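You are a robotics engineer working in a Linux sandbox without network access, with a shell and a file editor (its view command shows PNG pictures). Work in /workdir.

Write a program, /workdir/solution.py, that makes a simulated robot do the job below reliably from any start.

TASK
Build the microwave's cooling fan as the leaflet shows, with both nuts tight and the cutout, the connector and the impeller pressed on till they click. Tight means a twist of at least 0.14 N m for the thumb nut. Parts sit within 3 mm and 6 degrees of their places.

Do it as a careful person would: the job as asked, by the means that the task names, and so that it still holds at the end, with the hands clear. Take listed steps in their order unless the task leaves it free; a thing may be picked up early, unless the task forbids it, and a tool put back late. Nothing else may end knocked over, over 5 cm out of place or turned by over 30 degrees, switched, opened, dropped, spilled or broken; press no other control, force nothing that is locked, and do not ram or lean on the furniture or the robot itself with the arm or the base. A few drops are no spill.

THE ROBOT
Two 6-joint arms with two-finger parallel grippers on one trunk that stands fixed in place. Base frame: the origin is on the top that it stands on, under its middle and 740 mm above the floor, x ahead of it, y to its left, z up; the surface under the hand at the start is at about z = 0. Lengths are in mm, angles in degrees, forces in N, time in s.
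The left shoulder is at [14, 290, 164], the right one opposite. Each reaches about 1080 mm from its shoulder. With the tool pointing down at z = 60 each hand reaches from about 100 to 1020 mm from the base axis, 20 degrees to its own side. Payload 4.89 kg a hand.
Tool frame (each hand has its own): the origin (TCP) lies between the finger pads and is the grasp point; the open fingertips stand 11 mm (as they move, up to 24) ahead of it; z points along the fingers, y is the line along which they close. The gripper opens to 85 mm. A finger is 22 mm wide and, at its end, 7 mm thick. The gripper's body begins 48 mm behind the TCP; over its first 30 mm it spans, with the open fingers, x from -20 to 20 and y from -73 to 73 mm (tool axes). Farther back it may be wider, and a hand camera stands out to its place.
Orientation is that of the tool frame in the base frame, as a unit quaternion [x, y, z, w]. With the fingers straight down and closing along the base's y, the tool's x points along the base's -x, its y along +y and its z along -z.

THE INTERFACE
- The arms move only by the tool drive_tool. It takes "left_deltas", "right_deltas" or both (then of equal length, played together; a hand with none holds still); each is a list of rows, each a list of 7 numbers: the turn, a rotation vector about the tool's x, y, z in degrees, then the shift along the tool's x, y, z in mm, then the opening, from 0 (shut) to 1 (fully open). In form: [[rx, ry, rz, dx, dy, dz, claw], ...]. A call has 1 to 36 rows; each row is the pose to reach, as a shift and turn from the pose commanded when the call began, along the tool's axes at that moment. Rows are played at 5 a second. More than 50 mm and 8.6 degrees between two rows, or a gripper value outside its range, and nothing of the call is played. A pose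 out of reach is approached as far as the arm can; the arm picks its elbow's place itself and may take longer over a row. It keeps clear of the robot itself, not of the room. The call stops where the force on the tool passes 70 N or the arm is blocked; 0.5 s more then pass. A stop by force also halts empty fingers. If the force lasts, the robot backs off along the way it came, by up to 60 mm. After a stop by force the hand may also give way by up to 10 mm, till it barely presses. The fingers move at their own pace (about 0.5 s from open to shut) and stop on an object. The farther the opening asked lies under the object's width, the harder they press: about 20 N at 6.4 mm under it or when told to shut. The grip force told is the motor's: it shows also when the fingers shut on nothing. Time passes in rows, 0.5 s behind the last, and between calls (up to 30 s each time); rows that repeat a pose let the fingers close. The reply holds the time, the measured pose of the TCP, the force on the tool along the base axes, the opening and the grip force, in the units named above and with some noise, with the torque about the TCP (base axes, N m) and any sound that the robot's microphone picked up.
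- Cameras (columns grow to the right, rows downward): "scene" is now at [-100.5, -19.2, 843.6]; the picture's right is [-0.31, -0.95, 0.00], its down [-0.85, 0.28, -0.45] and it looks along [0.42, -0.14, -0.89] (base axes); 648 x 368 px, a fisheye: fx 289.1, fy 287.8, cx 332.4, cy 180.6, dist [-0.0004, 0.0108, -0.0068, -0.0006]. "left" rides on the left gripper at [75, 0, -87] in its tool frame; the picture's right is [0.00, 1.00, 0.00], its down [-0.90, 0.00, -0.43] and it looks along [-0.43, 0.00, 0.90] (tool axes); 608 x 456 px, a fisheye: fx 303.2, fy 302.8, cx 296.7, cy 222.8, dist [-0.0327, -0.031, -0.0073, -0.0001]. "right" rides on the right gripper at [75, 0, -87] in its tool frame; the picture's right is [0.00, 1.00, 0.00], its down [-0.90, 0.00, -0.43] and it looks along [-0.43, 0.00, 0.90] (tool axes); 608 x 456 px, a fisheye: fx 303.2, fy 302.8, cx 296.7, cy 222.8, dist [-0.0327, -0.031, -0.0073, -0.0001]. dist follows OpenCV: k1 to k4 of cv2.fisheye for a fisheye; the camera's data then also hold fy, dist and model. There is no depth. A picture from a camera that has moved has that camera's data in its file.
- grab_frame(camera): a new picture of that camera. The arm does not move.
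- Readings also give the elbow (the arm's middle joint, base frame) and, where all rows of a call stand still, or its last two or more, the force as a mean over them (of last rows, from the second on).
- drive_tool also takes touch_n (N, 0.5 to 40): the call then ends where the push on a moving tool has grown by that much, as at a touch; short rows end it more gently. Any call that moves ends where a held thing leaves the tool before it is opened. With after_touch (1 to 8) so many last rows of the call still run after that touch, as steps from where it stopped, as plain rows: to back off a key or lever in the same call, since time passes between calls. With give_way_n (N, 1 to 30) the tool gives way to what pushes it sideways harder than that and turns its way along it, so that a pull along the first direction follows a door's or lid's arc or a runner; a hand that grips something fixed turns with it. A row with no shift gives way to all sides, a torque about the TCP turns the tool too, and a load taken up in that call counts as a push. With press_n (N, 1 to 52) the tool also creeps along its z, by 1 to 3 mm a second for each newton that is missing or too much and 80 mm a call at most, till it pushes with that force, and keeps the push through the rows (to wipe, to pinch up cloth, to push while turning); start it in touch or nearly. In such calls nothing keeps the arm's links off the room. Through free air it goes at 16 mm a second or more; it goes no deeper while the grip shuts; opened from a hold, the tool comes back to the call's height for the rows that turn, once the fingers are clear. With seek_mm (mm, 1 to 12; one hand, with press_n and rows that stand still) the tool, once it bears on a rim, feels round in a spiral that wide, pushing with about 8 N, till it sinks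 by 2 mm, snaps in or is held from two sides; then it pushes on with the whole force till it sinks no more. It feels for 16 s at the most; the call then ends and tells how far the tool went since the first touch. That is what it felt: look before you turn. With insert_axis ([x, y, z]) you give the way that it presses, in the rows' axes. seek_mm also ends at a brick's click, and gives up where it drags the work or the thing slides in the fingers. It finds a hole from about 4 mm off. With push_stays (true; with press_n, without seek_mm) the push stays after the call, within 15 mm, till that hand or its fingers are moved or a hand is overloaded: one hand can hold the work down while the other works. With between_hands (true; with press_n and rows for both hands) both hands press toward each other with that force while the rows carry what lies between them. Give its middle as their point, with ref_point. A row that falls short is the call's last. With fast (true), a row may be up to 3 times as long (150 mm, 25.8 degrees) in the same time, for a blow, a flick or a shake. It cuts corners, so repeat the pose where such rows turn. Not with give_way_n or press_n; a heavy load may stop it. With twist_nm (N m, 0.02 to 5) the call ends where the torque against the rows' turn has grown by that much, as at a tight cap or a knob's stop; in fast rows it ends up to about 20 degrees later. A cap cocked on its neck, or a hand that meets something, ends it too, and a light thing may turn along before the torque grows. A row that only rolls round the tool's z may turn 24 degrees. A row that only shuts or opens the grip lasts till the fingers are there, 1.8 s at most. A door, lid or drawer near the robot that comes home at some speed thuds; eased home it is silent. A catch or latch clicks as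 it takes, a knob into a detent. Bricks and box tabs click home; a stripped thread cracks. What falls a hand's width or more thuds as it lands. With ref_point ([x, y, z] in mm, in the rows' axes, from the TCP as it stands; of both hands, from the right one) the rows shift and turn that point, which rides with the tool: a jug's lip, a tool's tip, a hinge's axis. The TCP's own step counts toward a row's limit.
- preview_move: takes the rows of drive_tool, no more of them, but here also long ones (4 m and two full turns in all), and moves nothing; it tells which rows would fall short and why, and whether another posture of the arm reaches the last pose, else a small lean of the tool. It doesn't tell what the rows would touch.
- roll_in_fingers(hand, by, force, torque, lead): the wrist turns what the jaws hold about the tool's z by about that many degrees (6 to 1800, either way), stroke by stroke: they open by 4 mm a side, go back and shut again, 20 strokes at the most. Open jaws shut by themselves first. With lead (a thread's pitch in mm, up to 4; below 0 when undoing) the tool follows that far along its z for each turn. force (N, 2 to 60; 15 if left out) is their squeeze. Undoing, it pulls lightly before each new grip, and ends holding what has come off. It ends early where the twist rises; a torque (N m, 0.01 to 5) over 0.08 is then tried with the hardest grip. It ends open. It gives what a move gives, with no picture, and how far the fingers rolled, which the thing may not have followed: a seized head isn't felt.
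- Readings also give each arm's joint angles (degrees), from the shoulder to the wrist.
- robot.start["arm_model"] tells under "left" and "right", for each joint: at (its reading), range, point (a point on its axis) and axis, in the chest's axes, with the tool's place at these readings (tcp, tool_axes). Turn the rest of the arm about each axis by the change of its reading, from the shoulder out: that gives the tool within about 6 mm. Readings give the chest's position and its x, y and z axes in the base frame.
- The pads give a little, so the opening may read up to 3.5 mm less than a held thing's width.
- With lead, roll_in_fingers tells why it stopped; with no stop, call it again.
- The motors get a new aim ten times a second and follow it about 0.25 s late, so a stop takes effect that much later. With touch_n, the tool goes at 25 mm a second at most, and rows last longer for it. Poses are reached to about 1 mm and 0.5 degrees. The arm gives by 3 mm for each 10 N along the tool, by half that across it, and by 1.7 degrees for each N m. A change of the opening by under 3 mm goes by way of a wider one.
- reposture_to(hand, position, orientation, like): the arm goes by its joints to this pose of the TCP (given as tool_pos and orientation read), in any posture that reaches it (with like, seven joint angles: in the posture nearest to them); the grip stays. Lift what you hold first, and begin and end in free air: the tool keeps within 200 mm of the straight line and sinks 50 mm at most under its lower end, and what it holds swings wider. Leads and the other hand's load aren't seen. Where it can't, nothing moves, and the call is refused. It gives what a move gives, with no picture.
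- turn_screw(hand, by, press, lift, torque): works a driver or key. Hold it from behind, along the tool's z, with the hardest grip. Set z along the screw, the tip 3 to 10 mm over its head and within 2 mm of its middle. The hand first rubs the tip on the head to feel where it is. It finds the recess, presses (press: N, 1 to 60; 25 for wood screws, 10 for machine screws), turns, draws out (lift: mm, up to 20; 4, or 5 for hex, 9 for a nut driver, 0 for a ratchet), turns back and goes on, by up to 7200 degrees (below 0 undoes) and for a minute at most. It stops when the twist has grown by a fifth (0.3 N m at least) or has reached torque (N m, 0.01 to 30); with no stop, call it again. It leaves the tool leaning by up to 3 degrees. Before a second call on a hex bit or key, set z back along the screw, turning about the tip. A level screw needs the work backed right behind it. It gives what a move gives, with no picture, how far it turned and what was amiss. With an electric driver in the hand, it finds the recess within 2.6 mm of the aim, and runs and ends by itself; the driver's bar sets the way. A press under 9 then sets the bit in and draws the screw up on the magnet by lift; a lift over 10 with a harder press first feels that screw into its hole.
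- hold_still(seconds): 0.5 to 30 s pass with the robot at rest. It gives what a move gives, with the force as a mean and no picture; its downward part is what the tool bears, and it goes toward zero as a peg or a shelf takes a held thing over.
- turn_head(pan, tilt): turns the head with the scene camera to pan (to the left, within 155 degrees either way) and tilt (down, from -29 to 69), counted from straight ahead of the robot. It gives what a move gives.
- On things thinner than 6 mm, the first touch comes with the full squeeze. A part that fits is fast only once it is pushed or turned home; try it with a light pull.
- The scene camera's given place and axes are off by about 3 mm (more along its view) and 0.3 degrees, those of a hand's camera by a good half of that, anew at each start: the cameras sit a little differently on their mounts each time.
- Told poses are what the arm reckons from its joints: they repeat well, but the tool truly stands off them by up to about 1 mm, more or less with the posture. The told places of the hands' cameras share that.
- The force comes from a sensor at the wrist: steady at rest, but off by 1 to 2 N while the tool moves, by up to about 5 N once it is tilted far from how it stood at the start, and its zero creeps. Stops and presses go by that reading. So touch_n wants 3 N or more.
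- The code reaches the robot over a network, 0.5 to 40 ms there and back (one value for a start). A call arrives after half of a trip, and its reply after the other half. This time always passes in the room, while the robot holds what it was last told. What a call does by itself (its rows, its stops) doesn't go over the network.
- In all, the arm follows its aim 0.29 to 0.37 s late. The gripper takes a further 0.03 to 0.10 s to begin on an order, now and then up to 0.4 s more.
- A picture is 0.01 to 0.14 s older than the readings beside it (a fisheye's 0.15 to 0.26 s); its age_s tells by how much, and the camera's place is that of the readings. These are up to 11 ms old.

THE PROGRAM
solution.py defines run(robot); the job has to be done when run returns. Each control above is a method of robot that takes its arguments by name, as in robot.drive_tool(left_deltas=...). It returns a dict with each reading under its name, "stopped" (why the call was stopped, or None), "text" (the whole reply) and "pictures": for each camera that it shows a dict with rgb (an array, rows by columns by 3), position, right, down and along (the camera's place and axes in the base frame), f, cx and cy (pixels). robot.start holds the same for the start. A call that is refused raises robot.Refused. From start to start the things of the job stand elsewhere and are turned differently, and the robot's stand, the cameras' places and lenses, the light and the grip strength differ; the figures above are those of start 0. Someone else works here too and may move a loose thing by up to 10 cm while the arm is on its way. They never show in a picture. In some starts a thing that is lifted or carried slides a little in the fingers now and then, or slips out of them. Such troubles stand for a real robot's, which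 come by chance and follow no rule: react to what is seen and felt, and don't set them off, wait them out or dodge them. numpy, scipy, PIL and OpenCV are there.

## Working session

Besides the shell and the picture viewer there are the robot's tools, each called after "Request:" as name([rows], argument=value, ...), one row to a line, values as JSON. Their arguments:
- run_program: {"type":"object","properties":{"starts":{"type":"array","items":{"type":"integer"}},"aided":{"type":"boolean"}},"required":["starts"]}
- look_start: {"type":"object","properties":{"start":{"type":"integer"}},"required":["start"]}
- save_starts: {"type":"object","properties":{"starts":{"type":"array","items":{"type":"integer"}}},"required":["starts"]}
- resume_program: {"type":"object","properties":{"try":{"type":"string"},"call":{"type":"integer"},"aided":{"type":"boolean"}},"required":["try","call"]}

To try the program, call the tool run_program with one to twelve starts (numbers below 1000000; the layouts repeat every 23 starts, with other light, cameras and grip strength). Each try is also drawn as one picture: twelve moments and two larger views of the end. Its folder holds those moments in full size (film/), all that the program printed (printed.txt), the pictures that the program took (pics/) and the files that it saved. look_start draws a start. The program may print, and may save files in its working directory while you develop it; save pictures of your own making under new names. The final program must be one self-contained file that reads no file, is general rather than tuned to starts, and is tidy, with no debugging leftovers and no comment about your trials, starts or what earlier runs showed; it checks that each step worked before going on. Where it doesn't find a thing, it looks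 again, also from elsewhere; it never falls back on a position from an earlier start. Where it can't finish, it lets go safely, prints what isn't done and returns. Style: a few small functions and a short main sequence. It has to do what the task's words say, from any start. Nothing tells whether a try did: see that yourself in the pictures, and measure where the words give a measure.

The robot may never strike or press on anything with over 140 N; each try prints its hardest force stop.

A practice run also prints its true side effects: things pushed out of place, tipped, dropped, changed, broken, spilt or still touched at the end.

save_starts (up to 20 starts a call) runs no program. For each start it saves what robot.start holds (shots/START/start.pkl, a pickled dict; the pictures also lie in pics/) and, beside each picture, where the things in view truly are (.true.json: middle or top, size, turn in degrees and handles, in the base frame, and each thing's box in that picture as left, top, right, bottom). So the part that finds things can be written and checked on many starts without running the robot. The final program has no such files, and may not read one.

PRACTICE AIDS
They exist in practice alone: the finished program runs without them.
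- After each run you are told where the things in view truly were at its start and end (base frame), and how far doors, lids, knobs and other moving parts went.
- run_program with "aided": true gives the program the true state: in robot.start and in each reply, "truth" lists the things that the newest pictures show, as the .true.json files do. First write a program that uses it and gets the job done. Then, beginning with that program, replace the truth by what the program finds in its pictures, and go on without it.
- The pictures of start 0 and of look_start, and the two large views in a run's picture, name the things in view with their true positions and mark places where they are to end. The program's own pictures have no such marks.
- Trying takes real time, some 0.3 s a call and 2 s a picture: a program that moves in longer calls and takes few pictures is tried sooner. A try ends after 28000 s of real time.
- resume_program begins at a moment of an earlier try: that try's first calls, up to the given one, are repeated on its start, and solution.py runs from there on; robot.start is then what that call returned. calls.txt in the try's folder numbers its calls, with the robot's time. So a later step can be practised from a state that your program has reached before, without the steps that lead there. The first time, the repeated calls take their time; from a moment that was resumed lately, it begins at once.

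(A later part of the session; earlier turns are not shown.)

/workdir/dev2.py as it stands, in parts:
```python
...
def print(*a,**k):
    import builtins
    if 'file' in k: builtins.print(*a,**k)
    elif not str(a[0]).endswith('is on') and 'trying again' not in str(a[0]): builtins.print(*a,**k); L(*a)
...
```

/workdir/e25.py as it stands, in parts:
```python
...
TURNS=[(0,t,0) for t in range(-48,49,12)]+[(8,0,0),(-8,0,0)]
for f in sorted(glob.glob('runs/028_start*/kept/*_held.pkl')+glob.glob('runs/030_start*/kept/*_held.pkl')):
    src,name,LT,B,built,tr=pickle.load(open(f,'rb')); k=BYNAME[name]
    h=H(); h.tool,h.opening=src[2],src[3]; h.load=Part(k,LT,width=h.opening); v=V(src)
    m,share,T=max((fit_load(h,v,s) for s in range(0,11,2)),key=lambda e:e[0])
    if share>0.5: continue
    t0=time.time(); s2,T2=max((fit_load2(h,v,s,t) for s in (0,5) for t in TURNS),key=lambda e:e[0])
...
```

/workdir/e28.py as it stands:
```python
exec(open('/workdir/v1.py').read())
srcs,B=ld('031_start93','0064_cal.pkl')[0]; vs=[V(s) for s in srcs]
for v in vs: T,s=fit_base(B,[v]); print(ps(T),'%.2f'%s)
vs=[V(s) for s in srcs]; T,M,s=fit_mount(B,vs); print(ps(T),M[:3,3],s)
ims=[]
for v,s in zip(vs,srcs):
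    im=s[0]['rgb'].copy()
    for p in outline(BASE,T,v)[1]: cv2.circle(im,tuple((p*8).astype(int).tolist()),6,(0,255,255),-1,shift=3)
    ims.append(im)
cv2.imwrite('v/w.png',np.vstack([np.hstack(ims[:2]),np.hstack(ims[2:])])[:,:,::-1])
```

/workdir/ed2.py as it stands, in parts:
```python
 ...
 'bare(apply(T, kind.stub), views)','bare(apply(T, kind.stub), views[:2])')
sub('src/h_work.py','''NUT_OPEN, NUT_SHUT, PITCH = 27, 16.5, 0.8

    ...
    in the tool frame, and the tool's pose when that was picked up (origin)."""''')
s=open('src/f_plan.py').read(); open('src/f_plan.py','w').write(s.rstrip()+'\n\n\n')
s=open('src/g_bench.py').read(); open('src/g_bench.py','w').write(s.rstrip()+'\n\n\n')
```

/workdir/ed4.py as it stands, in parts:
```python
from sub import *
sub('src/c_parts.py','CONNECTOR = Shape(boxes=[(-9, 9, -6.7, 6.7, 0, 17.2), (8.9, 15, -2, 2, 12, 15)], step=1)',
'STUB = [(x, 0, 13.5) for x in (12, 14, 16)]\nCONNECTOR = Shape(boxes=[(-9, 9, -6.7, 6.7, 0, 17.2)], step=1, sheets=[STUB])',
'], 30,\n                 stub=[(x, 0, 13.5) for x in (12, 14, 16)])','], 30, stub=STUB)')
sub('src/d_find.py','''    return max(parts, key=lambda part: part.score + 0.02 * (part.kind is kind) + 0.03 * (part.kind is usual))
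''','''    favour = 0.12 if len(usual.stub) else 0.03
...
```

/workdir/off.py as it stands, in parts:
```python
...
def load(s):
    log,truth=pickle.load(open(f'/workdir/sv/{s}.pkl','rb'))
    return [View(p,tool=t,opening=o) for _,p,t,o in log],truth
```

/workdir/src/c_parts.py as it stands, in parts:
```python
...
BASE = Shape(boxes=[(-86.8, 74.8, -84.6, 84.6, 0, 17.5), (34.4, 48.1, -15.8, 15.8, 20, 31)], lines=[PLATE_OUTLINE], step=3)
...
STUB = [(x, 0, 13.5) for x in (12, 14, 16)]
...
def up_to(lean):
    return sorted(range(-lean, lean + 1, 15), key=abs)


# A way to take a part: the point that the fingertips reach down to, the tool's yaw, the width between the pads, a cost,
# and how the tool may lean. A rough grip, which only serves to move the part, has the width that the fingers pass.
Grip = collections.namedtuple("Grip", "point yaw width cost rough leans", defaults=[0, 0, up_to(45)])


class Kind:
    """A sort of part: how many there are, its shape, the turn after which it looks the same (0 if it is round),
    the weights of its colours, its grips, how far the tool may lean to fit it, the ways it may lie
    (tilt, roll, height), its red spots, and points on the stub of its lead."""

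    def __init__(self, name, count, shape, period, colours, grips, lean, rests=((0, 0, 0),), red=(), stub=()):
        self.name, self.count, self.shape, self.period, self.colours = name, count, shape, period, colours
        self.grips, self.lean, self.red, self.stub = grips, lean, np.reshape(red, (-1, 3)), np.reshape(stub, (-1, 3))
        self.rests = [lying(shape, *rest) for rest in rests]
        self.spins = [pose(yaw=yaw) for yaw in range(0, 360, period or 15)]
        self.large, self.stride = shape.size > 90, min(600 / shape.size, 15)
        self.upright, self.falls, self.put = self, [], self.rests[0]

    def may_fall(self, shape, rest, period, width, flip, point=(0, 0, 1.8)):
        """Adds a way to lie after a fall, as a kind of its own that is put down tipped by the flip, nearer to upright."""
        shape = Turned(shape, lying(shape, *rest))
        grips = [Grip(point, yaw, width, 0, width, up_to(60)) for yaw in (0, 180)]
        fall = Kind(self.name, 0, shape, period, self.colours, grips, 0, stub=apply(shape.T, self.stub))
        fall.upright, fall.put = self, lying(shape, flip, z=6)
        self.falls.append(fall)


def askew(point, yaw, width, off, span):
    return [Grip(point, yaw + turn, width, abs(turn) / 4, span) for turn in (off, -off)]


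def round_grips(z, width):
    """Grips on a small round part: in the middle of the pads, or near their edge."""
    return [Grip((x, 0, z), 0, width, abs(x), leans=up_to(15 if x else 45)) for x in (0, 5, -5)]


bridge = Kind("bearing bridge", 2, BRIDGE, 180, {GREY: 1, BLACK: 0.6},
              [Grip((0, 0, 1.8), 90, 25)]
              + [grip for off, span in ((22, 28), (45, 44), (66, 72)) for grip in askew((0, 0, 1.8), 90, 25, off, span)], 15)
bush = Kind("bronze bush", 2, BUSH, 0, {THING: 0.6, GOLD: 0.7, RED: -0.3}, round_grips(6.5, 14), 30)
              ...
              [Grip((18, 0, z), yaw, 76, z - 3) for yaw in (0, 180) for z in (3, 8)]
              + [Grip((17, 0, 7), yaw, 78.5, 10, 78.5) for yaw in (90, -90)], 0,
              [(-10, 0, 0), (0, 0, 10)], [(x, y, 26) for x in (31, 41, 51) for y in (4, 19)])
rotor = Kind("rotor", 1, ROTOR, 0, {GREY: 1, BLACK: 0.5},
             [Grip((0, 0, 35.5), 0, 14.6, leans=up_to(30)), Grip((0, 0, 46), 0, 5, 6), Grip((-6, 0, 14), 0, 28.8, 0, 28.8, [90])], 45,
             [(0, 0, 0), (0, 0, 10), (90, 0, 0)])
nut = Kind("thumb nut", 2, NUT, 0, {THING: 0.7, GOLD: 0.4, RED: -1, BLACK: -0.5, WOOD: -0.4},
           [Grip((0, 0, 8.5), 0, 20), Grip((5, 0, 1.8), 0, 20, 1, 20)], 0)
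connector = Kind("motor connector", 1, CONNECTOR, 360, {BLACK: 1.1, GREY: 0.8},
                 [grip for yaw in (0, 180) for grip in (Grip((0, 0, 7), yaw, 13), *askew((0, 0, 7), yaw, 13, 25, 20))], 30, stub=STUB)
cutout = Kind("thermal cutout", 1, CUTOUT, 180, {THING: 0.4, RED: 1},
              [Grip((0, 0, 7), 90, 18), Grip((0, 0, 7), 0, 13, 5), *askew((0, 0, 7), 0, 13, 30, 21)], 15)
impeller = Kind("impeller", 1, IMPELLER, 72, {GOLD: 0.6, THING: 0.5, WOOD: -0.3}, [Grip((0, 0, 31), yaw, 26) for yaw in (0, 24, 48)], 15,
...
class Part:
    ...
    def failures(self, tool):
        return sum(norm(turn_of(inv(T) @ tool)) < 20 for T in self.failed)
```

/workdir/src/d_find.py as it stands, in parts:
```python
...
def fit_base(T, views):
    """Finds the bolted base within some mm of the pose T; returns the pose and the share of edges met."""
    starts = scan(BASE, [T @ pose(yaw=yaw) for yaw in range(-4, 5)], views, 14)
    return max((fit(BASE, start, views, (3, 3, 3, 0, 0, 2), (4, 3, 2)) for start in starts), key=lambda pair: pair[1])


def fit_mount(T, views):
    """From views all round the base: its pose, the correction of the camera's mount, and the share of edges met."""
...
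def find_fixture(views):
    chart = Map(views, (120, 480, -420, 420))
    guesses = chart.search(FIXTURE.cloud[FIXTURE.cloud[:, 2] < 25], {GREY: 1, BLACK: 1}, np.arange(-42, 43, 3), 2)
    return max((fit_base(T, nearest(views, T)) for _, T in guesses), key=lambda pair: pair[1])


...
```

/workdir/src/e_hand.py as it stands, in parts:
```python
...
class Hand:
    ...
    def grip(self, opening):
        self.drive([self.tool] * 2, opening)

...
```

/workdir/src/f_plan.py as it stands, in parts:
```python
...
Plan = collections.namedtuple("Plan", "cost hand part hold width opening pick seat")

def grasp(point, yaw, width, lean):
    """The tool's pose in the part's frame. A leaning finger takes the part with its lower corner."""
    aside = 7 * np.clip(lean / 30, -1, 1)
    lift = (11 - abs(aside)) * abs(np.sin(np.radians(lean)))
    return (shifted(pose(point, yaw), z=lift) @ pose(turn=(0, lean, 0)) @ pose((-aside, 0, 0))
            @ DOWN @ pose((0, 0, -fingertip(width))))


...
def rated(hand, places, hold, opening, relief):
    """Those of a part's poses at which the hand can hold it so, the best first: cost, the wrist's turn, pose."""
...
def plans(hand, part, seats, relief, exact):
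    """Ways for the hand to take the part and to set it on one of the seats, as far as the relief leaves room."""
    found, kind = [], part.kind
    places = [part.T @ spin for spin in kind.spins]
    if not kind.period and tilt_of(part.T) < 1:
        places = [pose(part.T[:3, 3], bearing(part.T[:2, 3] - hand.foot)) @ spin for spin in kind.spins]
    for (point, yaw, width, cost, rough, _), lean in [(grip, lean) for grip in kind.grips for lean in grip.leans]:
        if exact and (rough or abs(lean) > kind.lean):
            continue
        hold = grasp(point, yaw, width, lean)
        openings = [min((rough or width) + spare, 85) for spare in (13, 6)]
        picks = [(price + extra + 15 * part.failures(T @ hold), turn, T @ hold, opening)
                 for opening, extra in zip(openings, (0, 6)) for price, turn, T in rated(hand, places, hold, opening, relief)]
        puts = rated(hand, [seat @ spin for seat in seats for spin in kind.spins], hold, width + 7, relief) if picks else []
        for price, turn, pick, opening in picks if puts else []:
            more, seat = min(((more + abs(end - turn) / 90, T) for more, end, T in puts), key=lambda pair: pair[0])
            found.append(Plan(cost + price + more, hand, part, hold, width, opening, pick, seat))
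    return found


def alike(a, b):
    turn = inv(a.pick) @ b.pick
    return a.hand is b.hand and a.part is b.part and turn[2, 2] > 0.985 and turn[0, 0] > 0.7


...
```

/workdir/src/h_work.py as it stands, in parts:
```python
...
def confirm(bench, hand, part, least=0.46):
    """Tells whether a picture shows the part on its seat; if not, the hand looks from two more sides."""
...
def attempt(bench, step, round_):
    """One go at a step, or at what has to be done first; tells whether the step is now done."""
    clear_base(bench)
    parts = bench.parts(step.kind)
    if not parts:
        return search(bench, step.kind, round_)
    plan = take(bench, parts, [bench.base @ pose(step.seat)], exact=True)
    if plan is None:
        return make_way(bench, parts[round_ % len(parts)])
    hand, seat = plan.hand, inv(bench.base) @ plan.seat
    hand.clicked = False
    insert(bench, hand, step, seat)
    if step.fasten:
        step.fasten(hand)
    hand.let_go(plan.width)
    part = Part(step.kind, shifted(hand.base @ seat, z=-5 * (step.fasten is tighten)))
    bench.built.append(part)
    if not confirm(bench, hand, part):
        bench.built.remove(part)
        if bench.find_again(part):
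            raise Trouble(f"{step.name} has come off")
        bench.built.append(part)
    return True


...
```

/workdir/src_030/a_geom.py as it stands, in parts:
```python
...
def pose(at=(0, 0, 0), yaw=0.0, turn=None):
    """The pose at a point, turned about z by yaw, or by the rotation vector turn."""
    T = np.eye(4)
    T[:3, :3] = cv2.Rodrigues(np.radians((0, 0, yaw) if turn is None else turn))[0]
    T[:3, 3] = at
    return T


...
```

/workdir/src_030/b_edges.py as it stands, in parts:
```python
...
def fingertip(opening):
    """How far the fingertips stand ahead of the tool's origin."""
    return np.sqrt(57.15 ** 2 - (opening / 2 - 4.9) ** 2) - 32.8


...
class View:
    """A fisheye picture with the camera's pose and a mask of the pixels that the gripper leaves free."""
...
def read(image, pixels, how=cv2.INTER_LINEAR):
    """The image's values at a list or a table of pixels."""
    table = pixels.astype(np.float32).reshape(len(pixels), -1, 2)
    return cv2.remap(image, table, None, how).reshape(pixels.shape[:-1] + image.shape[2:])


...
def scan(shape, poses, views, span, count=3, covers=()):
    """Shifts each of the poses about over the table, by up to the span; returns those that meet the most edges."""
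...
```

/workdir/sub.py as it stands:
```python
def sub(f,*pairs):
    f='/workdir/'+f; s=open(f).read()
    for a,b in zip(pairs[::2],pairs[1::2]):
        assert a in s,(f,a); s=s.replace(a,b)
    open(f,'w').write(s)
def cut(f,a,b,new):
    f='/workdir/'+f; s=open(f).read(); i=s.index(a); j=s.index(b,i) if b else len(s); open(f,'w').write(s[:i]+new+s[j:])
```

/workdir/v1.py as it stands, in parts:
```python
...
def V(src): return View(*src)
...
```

View /workdir/v/w.png

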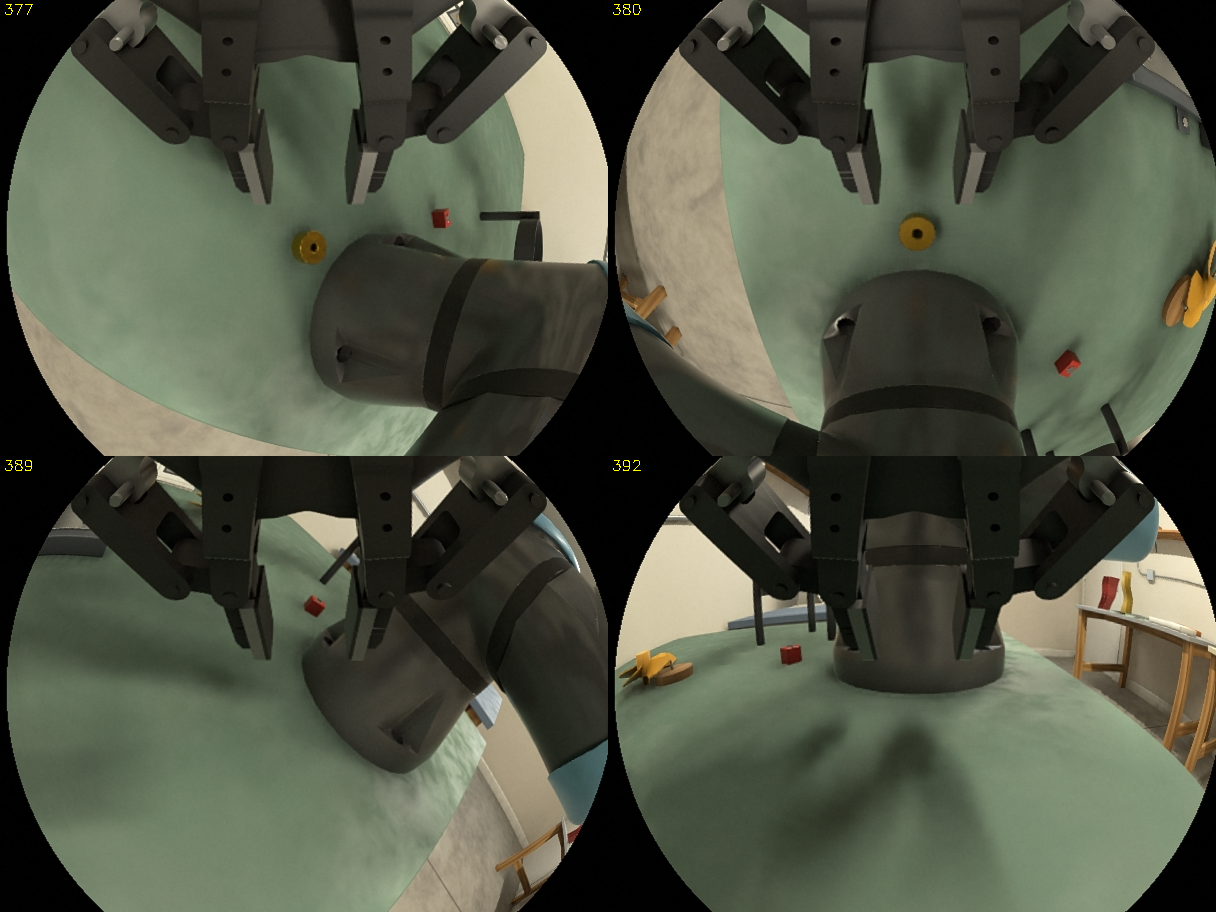

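View /workdir/runs/031_start111/film.png

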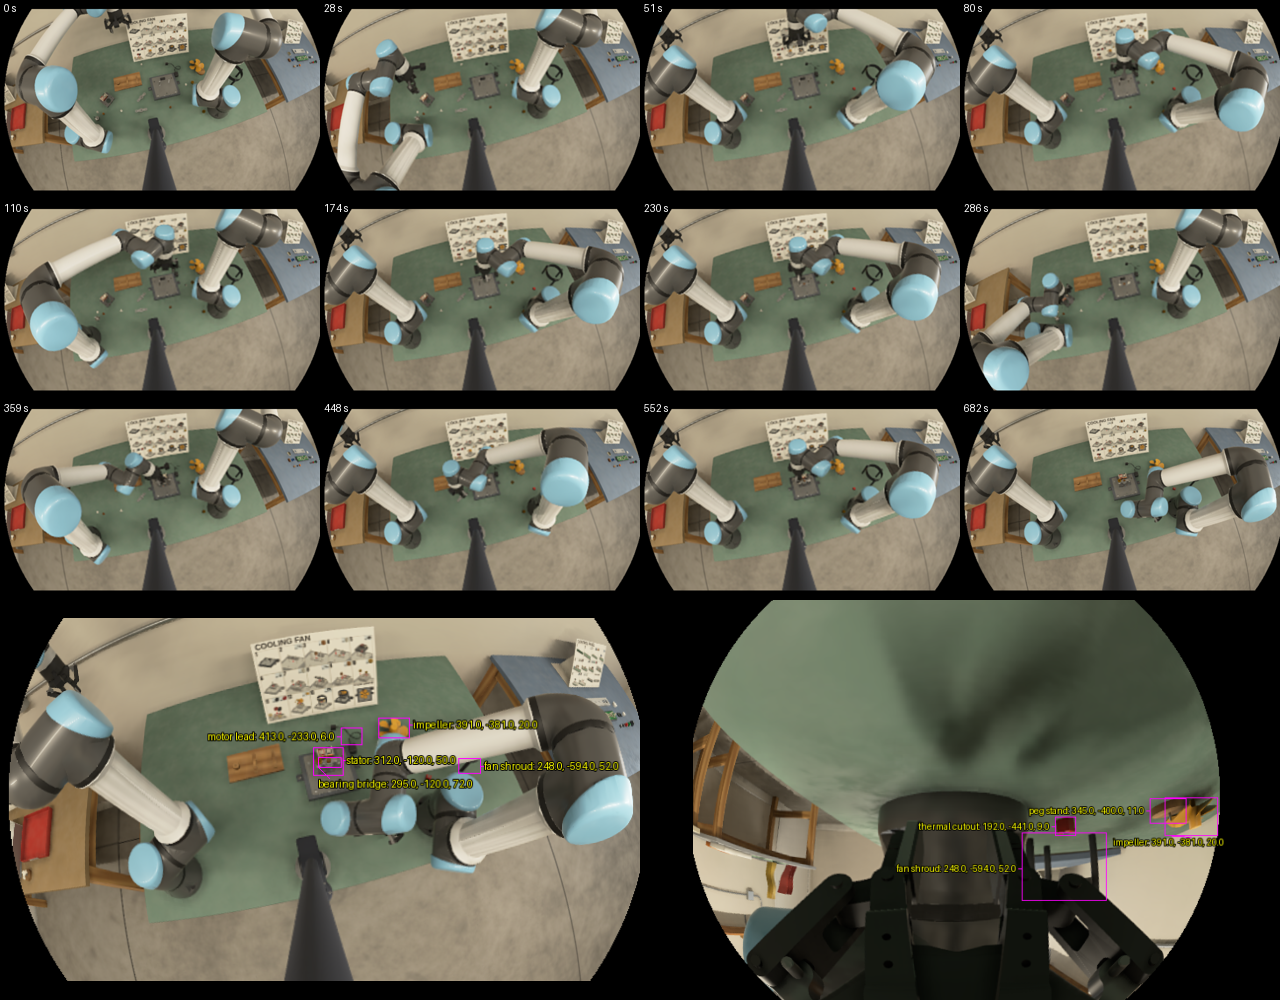

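```bash
cd /workdir && grep -n "stopped" runs/031_start43/log.txt | grep -v "touch\|sank\|twist\|torque" | sed -E 's/ +/ /g' | cut -c1-260 | head -6; sed -n '/ 587 /,$p' runs/031_start43/log.txt | sed -E 's/ +/ /g; s/\[ /[/g' | cut -c1-180 | head -44 | tail -40
```

```text
165: 661 1365 > stopped in row 5 (right hand): the force on the tool passed its limit at 80 N (the readings are from after the stop)
167: 663 1366 > stopped in row 4 (right hand): the force on the tool passed its limit at 82 N (the readings are from after the stop)
 607 1249 seen connector#2 [457.7 -354.3 1.1] y17 t21.6 d [0.4 -0.1 -0.1] sh 0.44 0.51 true-est [-0.2 0.8 0.7] tilt 97 dyaw 174
 607 1249 TROUBLE a motor connector lies otherwise than it seemed
 647 1314 stock 87s impeller(189,-130,1,t17|1.25) shroud(315,-558,-0,t0|1.35) cutout(175,-436,0,t0|1.51) connector(458,-358,0,t0|1.42) MISSING []
 647 1314 plan 0s none
 648 1314 plan 0s connector#2 26.1 right w 17.5 30.5 [476. -354.1 24.6] y11 t60.0 | [422.1 -280. 33.5] y-0 t30.0
 655 1354 seen connector#2 [457.2 -357.6 0. ] y13 t0.0 d [-0.7 0.1 -0. ] sh 0.77 0.58 true-est [0.8 1.6 1.3] tilt 97 dyaw 178
 658 1362 shut 18.5 [475.3 -354.4 25.1] y13 t60.2
 661 1365 > stopped in row 5 (right hand): the force on the tool passed its limit at 80 N (the readings are from after the stop)
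 661 1365 TROUBLE the right arm did not get through
 663 1366 > stopped in row 4 (right hand): the force on the tool passed its limit at 82 N (the readings are from after the stop)
 663 1366 TROUBLE the right arm did not get through
 667 1373 lower [-5.2 0.7 -0.5]
 679 1390 near [400. -300. 15.] [('connector', '[394.9 -296.3 -0. ] y25 t0.0', 1.12, 'true-est [8.1 -4.7 2.4] tilt 96 dyaw 30')] TRUTH []
 691 1442 onbase 46s motor connector [] TRUTH [([403.0, -301.0, 11.0], 96)]
 691 1442 setdown connector [394.9 -296.3 -0. ] y25 t0.0
 692 1442 plan 0s connector 4.8 right w 13 26 [394.9 -296.3 31.3] y25 t0.0 | [336.2 -132.7 95.3] y-0 t0.0
 699 1482 seen connector [394.9 -296.3 -0. ] y25 t0.0 d [0. 0. 0.] sh 0.23 0.20 true-est [8.1 -4.7 2.4] tilt 96 dyaw 30
 699 1482 Traceback (most recent call last):
 File "solution.py", line 1665, in run
 try: _run(_R[0])
 ~~~~^^^^^^^
 File "solution.py", line 1527, in run
 assemble(bench, steps[0])
 ~~~~~~~~^^^^^^^^^^^^^^^^^
 File "solution.py", line 1664, in <lambda>
 globals()['assemble']=lambda bench,step:_a(bench,step) if STEPS.index(step)<END else None
 ~~^^^^^^^^^^^^
 File "solution.py", line 1593, in g
 r=f(*a,**k)
 File "solution.py", line 1505, in assemble
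 if attempt(bench, step, round_):
 ~~~~~~~^^^^^^^^^^^^^^^^^^^^^
 File "solution.py", line 1448, in attempt
 plan = take(bench, parts, [bench.base @ pose(step.seat)], exact=True)
 File "solution.py", line 1226, in take
 pick = inspect(bench, plan) @ plan.pick
 ~~~~~~~^^^^^^^^^^^^^
 File "solution.py", line 1622, in inspect
 try: return _insp(bench,plan)
 ~~~~~^^^^^^^^^^^^
```

```bash
cd /workdir && python3 - <<'E'
from sub import *
cut('src/c_parts.py','# A way to take a part','class Kind:','''# A way to take a part: the point that the fingertips reach down to, the tool's yaw, the width between the pads, a cost,
# the span that the fingers have to pass if that is wider, the tool's leans, how far the shutting fingers turn the part,
# and whether the grip is rough and only serves to move the part.
Grip = collections.namedtuple("Grip", "point yaw width cost span leans turn rough", defaults=[0, 0, up_to(45), 0, False])


''')
cut('src/c_parts.py','def askew(','def round_grips','''def askew(grip, turn, span):
    """The grip on a part with flat sides, begun askew by this turn."""
    return [grip._replace(cost=grip.cost + turn / 4, span=span, turn=sign * turn) for sign in (1, -1)]


''')
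sub('src/c_parts.py','Grip(point, yaw, width, 0, width, up_to(60))','Grip(point, yaw, width, leans=up_to(60), rough=True)',
'''              [Grip((0, 0, 1.8), 90, 25)]
              + [grip for off, span in ((22, 28), (45, 44), (66, 72)) for grip in askew((0, 0, 1.8), 90, 25, off, span)], 15)''',
'''              [Grip((0, 0, 1.8), 90 + sign * off, 25, off / 4, span, rough=off > 0)
               for off, span in ((0, 25), (22, 28), (45, 44), (66, 72)) for sign in {1, -1 if off else 1}], 15)''',
'Grip((17, 0, 7), yaw, 78.5, 10, 78.5)','Grip((17, 0, 7), yaw, 78.5, 10, rough=True)',
'Grip((-6, 0, 14), 0, 28.8, 0, 28.8, [90])], 45,\n             [(0, 0, 0)','\n              Grip((-6, 0, 14), 0, 28.8, leans=[90], rough=True)], 45, [(0, 0, 0)',
'Grip((5, 0, 1.8), 0, 20, 1, 20)','Grip((5, 0, 1.8), 0, 20, 1, rough=True)',
'''[grip for yaw in (0, 180) for grip in (Grip((0, 0, 7), yaw, 13), *askew((0, 0, 7), yaw, 13, 25, 20))], 30, stub=STUB)''',
'''[way for grip in (Grip((0, 0, 7), 0, 13), Grip((0, 0, 7), 180, 13)) for way in (grip, *askew(grip, 25, 20))],
                 30, stub=STUB)''',
'*askew((0, 0, 7), 0, 13, 30, 21)]','*askew(Grip((0, 0, 7), 0, 13, 5), 30, 21)]')
sub('src/c_parts.py','''              [Grip((0, 0, 1.8), 90 + sign * off, 25, off / 4, span, rough=off > 0)
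               for off, span in ((0, 25), (22, 28), (45, 44), (66, 72)) for sign in {1, -1 if off else 1}], 15)''',
'''              [Grip((0, 0, 1.8), 90, 25)] + [Grip((0, 0, 1.8), 90 + sign * off, 25, off / 4, span, rough=True)
                                             for off, span in ((22, 28), (45, 44), (66, 72)) for sign in (1, -1)], 15)''','5, 6), \n','5, 6),\n')
cut('src/f_plan.py','    for (point, yaw, width, cost, rough, _), lean','def alike','''    for grip, lean in [(grip, lean) for grip in kind.grips for lean in grip.leans]:
        if exact and (grip.rough or abs(lean) > kind.lean):
            continue
        hold, turned = grasp(grip, lean), [T @ pose(yaw=grip.turn) for T in places]
        openings = [min((grip.span or grip.width) + spare, 85) for spare in (13, 6)]
        picks = [(price + extra + 15 * part.failures(T @ hold), roll, T @ hold, opening)
                 for opening, extra in zip(openings, (0, 6)) for price, roll, T in rated(hand, turned, hold, opening, relief)]
        puts = rated(hand, [seat @ spin for seat in seats for spin in kind.spins], hold, grip.width + 7, relief) if picks else []
        for price, roll, pick, opening in picks if puts else []:
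            more, seat = min(((more + abs(end - roll) / 90, T) for more, end, T in puts), key=lambda pair: pair[0])
            found.append(Plan(grip.cost + price + more, hand, part, hold, grip.width, opening, pick, seat))
    return found


''')
sub('src/f_plan.py','def grasp(point, yaw, width, lean):','def grasp(grip, lean):','pose(point, yaw), z=lift','pose(grip.point, grip.yaw), z=lift','-fingertip(width)','-fingertip(grip.width)')
sub('src/d_find.py','starts = scan(BASE, [T @ pose(yaw=yaw) for yaw in range(-4, 5)], views, 14)',
'starts = scan(BASE, [T @ pose((0, 0, z), yaw) for z in range(-12, 13, 4) for yaw in np.linspace(-3, 3, 5)], views, 14)')
sub('src/h_work.py','    if not confirm(bench, hand, part):\n','    if not (hand.clicked or confirm(bench, hand, part)):\n')
E
grep -n "fit_base\|self.base, share" src/*.py | head; OMP_NUM_THREADS=1 python3 e22.py | head -8; time OMP_NUM_THREADS=1 python3 e28.py | head -6
sed -i "s#for f in sorted(glob.glob('runs/028_start\*/kept/\*_held.pkl')+glob.glob('runs/030_start\*/kept/\*_held.pkl')):#for f in sorted(glob.glob('runs/02[78]_start*/kept/*_held.pkl')+glob.glob('runs/03*_start*/kept/*_held.pkl')):#; s#    if share>0.5: continue##; s#k=BYNAME\[name\]#k=BYNAME[name]\n    if k is not connector: continue#" e25.py; OMP_NUM_THREADS=1 timeout 400 python3 e25.py 2>&1 | head -40
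```

```text
src/d_find.py:199:def fit_base(T, views):
src/d_find.py:207:    seen, before = [fit_base(T, [view])[0] for view in views], views[0].camera
src/d_find.py:219:    return max((fit_base(T, nearest(views, T)) for _, T in guesses), key=lambda pair: pair[1])
src/g_bench.py:60:            (self.base, share), self.leaflet = find_fixture(sum(rounds, [])), find_leaflet(sum(rounds, []))
[ 256.29 -365.75    0.  ] -69.39701123085288 [ 294.59 -119.42   -0.  ]
True right 21.6 26 [ 258.44 -371.46   33.57] yaw -69.4 lean [ 0. 30.] | [ 341.67 -131.     97.57] yaw -0.1 lean [-0. 30.]
True right 21.8 33 [ 258.37 -367.79   33.35] yaw -44.4 lean [-0. 15.] | [ 338.49 -130.99   97.35] yaw -0.1 lean [-0. 15.]
True right 23.6 33 [ 260.65 -370.02   33.57] yaw -44.4 lean [-0. 30.] | [ 341.67 -131.     97.57] yaw -0.1 lean [-0. 30.]
True right 25.8 33 [ 256.76 -359.67   33.57] yaw -94.4 lean [  0. -30.] | [ 329.47 -130.98   97.57] yaw -0.1 lean [ -0. -30.]
True right 26.5 33 [ 256.76 -359.67   33.57] yaw 85.6 lean [-0. 30.] | [ 329.47 -130.98   97.57] yaw 179.9 lean [ 0. 30.]
True right 27.6 19 [ 258.44 -371.46   33.57] yaw -69.4 lean [ 0. 30.] | [ 341.67 -131.     97.57] yaw -0.1 lean [-0. 30.]
False right 21.6 26 [ 258.44 -371.46   33.57] yaw -69.4 lean [ 0. 30.] | [ 341.67 -131.     97.57] yaw -0.1 lean [-0. 30.]
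[ 295.66 -120.75   -5.32] yaw -0.1 lean [-0. -0.] 0.72
[ 294.29 -122.19   -4.81] yaw -0.0 lean [-0. -0.] 0.70
[ 292.88 -120.77   -5.68] yaw -0.3 lean [-0. -0.] 0.82
[ 294.46 -119.77   -5.38] yaw -0.1 lean [-0. -0.] 0.85
[ 294.37 -120.76    0.  ] yaw -0.1 lean [-0. -0.] [ 1.02  1.88 -4.71] 0.75707376
027_start11/0563 connector 0.68 0.88 tilt 1 52 true 46 [ 0.2  0.4 13.5] [0.5 0.4 1.8] 0.2s
027_start11/0717 connector 0.50 0.73 tilt 0 7 true 85 [-1.1  0.7  1.7] [-1.   1.8  1.2] 0.1s
027_start11/0761 connector 0.69 0.74 tilt 1 3 true 90 [-0.8 -0.1  0.1] [-1.2 -0.   0.4] 0.1s
027_start12/0480 connector 0.54 0.74 tilt 0 30 true 0 [-0.3  0.6  0.4] [-0.2  0.2  5.2] 0.1s
027_start13/0516 connector 0.68 0.72 tilt 1 2 true 1 [1.2 0.2 0.1] [ 1.5 -0.  -0.6] 0.1s
027_start14/0453 connector 0.48 0.65 tilt 1 29 true 1 [-0.8 -1.2  0.6] [-0.2 -0.9  5.5] 0.1s
027_start15/0506 connector 0.56 0.64 tilt 0 29 true 1 [-1.3 -0.7  1.1] [-0.9 -0.3  6.4] 0.1s
027_start23/0501 connector 0.55 0.64 tilt 0 22 true 0 [-0.5  1.6  0.1] [2.  0.9 5.4] 0.1s
027_start25/0437 connector 0.84 0.86 tilt 1 3 true 0 [-1.4 -0.2  0.3] [-1.6 -0.1  0.2] 0.1s
027_start26/0437 connector 0.80 0.81 tilt 1 1 true 0 [-0.4  0.6  0.5] [-0.3  0.6  0.4] 0.1s
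027_start33/0567 connector 0.77 0.80 tilt 0 2 true 1 [-0.6 -0.7  0.4] [-0.4  0.5 -0.1] 0.1s
028_start16/0433 connector 0.57 0.59 tilt 0 4 true 1 [0.1 0.4 0.1] [-0.1  0.1  0. ] 0.1s
028_start17/0417 connector 0.57 0.60 tilt 0 1 true 0 [0.7 0.1 0.7] [0.7 0.1 0.8] 0.1s
028_start18/0431 connector 0.63 0.87 tilt 0 2 true 0 [ 0.3 -0.6  0.6] [-0.1 -0.5  0.5] 0.1s
028_start19/0433 connector 0.57 0.69 tilt 0 7 true 0 [-0.5 -1.3  0.8] [-1.   0.2  1.5] 0.1s
028_start21/0508 connector 0.65 0.78 tilt 1 30 true 0 [-0.8 -0.7  0.8] [-0.5 -0.7  6.1] 0.1s
028_start48/0461 connector 0.79 0.82 tilt 1 3 true 2 [-1.6 -0.2  0.1] [-1.6 -0.1  0.4] 0.1s
028_start54/0407 connector 0.63 0.68 tilt 0 38 true 1 [-1.  -0.3  0.2] [ 4.2 -0.3  5.2] 0.1s
028_start56/0450 connector 0.68 0.66 tilt 0 8 true 1 [-1.  -0.7  0.1] [-1.   0.2 -0.1] 0.1s
030_start11/0616 connector 0.62 0.62 tilt 0 2 true 1 [ 0.8 -0.5  0.6] [ 0.9 -0.5  0.8] 0.1s
030_start13/0514 connector 0.62 0.64 tilt 1 3 true 0 [0.9 0.3 0.2] [0.5 0.3 0.5] 0.1s
030_start20/0494 connector 0.52 0.69 tilt 0 3 true 26 [-3.4 -0.1  3.6] [-3.2 -0.6  3.5] 0.1s
030_start21/0448 connector 0.51 0.64 tilt 0 2 true 1 [-1.3 -1.   0.4] [-1.7 -0.2  1.2] 0.1s
030_start28/0594 connector 0.72 0.73 tilt 1 3 true 1 [-1.2  0.3  0.5] [-1.2 -0.7  0.4] 0.1s
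030_start35/0477 connector 0.65 0.76 tilt 0 30 true 2 [-2.   0.   2.7] [0.1 0.6 5.1] 0.1s
031_start102/0438 connector 0.81 0.82 tilt 1 3 true 1 [-0.8 -0.6  0.9] [-1.1 -0.5  1.1] 0.1s
031_start103/0505 connector 0.59 0.68 tilt 1 6 true 0 [ 0.8 -0.3  0.4] [0.8 0.1 0.7] 0.1s
031_start43/0473 connector 0.35 0.73 tilt 0 28 true 13 [-1.7 -1.2  1.4] [-1.2 -0.1  7. ] 0.1s
031_start92/0472 connector 0.69 0.73 tilt 0 2 true 0 [-0.9  0.1  0.8] [-1.1 -0.3  1.2] 0.1s
031_start95/0469 connector 0.80 0.82 tilt 0 1 true 0 [1.  0.9 0.5] [0.7 0.9 0.7] 0.1s
031_start97/0479 connector 0.76 0.77 tilt 1 4 true 1 [-0.3 -0.3  0.7] [-1.1 -0.3  1.7] 0.1s
real	0m4.287s
user	0m4.457s
sys	0m0.163s
```

```bash
cd /workdir && python3 - <<'E'
from sub import *
sub('src/d_find.py','''    starts = scan(BASE, [T @ pose((0, 0, z), yaw) for z in range(-12, 13, 4) for yaw in np.linspace(-3, 3, 5)], views, 14)
''','''    poses = [T @ pose((0, 0, z - T[2, 3]), yaw) for z in range(-12, 13, 4) for yaw in np.linspace(-3, 3, 5)]
    starts = scan(BASE, poses, views, 14)
''')
E
cat > e29.py <<'E'
exec(open('/workdir/v1.py').read())
cv2.setNumThreads(1)
for f in sorted(glob.glob('runs/031_start*/kept/*_cal.pkl'))[int(sys.argv[1])::2]:
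    srcs,B=pickle.load(open(f,'rb')); vs=[View(s[0],np.eye(4),*s[2:]) for s in srcs]; T,M,s=fit_mount(B,vs); print(f[9:-8],T[:2,3],M[:3,3].round(1),'%.2f'%s,end=' | ',flush=True)
for f in sorted(glob.glob('runs/031_start*/kept/00*_survey.pkl'))[int(sys.argv[1])::2]:
    srcs,_=pickle.load(open(f,'rb')); t0=time.time(); T,s=find_fixture([V(x) for l in srcs for x in l]); print(f[9:17],T[:3,3].round(),'%.2f %.0fs'%(s,time.time()-t0),end=' | ',flush=True)
E
(OMP_NUM_THREADS=1 python3 e29.py 0 > v/e9a.txt 2>&1 &) ; OMP_NUM_THREADS=1 python3 e29.py 1 2>&1 | sed 's#/kept##g' | head; sleep 8; sed 's#/kept##g' v/e9a.txt | head; OMP_NUM_THREADS=1 python3 e12.py 20 10 3 2>&1 | head -5; ./mk.sh dev.py dev2.py
```

```text
start100/0064 [295.36 -70.23] [ 0.5  0.7 -2.8] 0.77 | start102/0064 [294.43 -19.54] [-0.2  2.8 -1.2] 0.86 | start103/0064 [ 295.49 -120.07] [ 0.7  2.  -2.2] 0.71 | start111/0064 [ 295.14 -120.11] [ 0.8 -0.1 -0.4] 0.81 | start43/0064 [ 295.24 -121.16] [-1.3  0.4  0.4] 0.76 | start92/0064 [295.08 -70.79] [ 1.1  1.  -2.7] 0.80 | start93/0064 [ 294.36 -120.76] [ 1.   1.9 -4.7] 0.76 | start93/0127 [ 294.22 -120.85] [ 1.3  1.7 -4.9] 0.78 | start93/0191 [ 294.24 -120.81] [ 0.9  2.1 -4.8] 0.77 | start94/0064 [295.96  79.46] [0.4 1.8 0.5] 0.85 | start95/0064 [ 294.55 -121.17] [-0.4  1.1  0.5] 0.79 | start97/0064 [ 294.19 -120.33] [ 1.  -0.9  2.6] 0.80 | start102 [293. -20.  -3.] 0.74 4s | start111 [ 297. -120.   -2.] 0.74 4s | start92/ [293. -74.  -2.] 0.74 3s | start94/ [293.  79.  -1.] 0.66 3s | start97/ [ 297. -121.   -6.] 0.61 3s | start100/0051 [295.27 -70.89] [ 2.5  4.  -2.8] 0.82 | start102/0051 [294.8  -20.11] [ 1.   0.9 -2.1] 0.85 | start103/0051 [ 295.46 -120.67] [ 1.2  0.1 -2.5] 0.74 | start111/0051 [ 295.42 -120.35] [-0.7 -0.1 -2.9] 0.83 | start43/0051 [ 295.24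 -121.17] [0.6 1.  0.7] 0.77 | start92/0051 [294.7  -71.19] [ 1.2  0.6 -2. ] 0.86 | start93/0051 [ 294.46 -120.77] [0.1 0.2 5.3] 0.83 | start93/0114 [ 294.41 -120.74] [-0.4  0.1  5.3] 0.82 | start93/0178 [ 294.59 -120.7 ] [-0.9 -0.7  5.1] 0.84 | start94/0051 [294.19  78.84] [ 0.7  1.1 -0. ] 0.82 | start95/0051 [ 293.49 -120.73] [ 0.3 -0.7 -1.3] 0.84 | start97/0051 [ 294.11 -119.55] [ 0.5  0.1 -6.4] 0.74 | start100 [293. -73.  -5.] 0.70 3s | start103 [ 296. -122.   -2.] 0.61 4s | start43/ [ 294. -122.    1.] 0.69 3s | start93/ [ 291. -121.    5.] 0.64 3s | start95/ [ 293. -121.   -1.] 0.86 3s | 20 16  MISS nylon spacer[383.0, -170.0, 6.0][stator 1.10][stator 1.09] | low 1.34 rej [('stator', [387.0, -145.0], 1.24), ('stator', [386.0, -145.0], 1.24)] 88s 295 MB
20: |ASIDE nut(162,-270) c16 t15/15 | connector(259,-371) c21 t30/30 |ASIDE cutout(187,-429) c39 t45/45
10: | rotor(263,338) c29 t46/45 |ASIDE nut(156,-223) c11 t15/15
3: | bridge(184,242) c29 t15/15 |ASIDE bridge(113,278) c19 t30/30 |ASIDE nut(79,-294) c24 t45/45 |ASIDE cutout(138,-296) c27 t30/30
```

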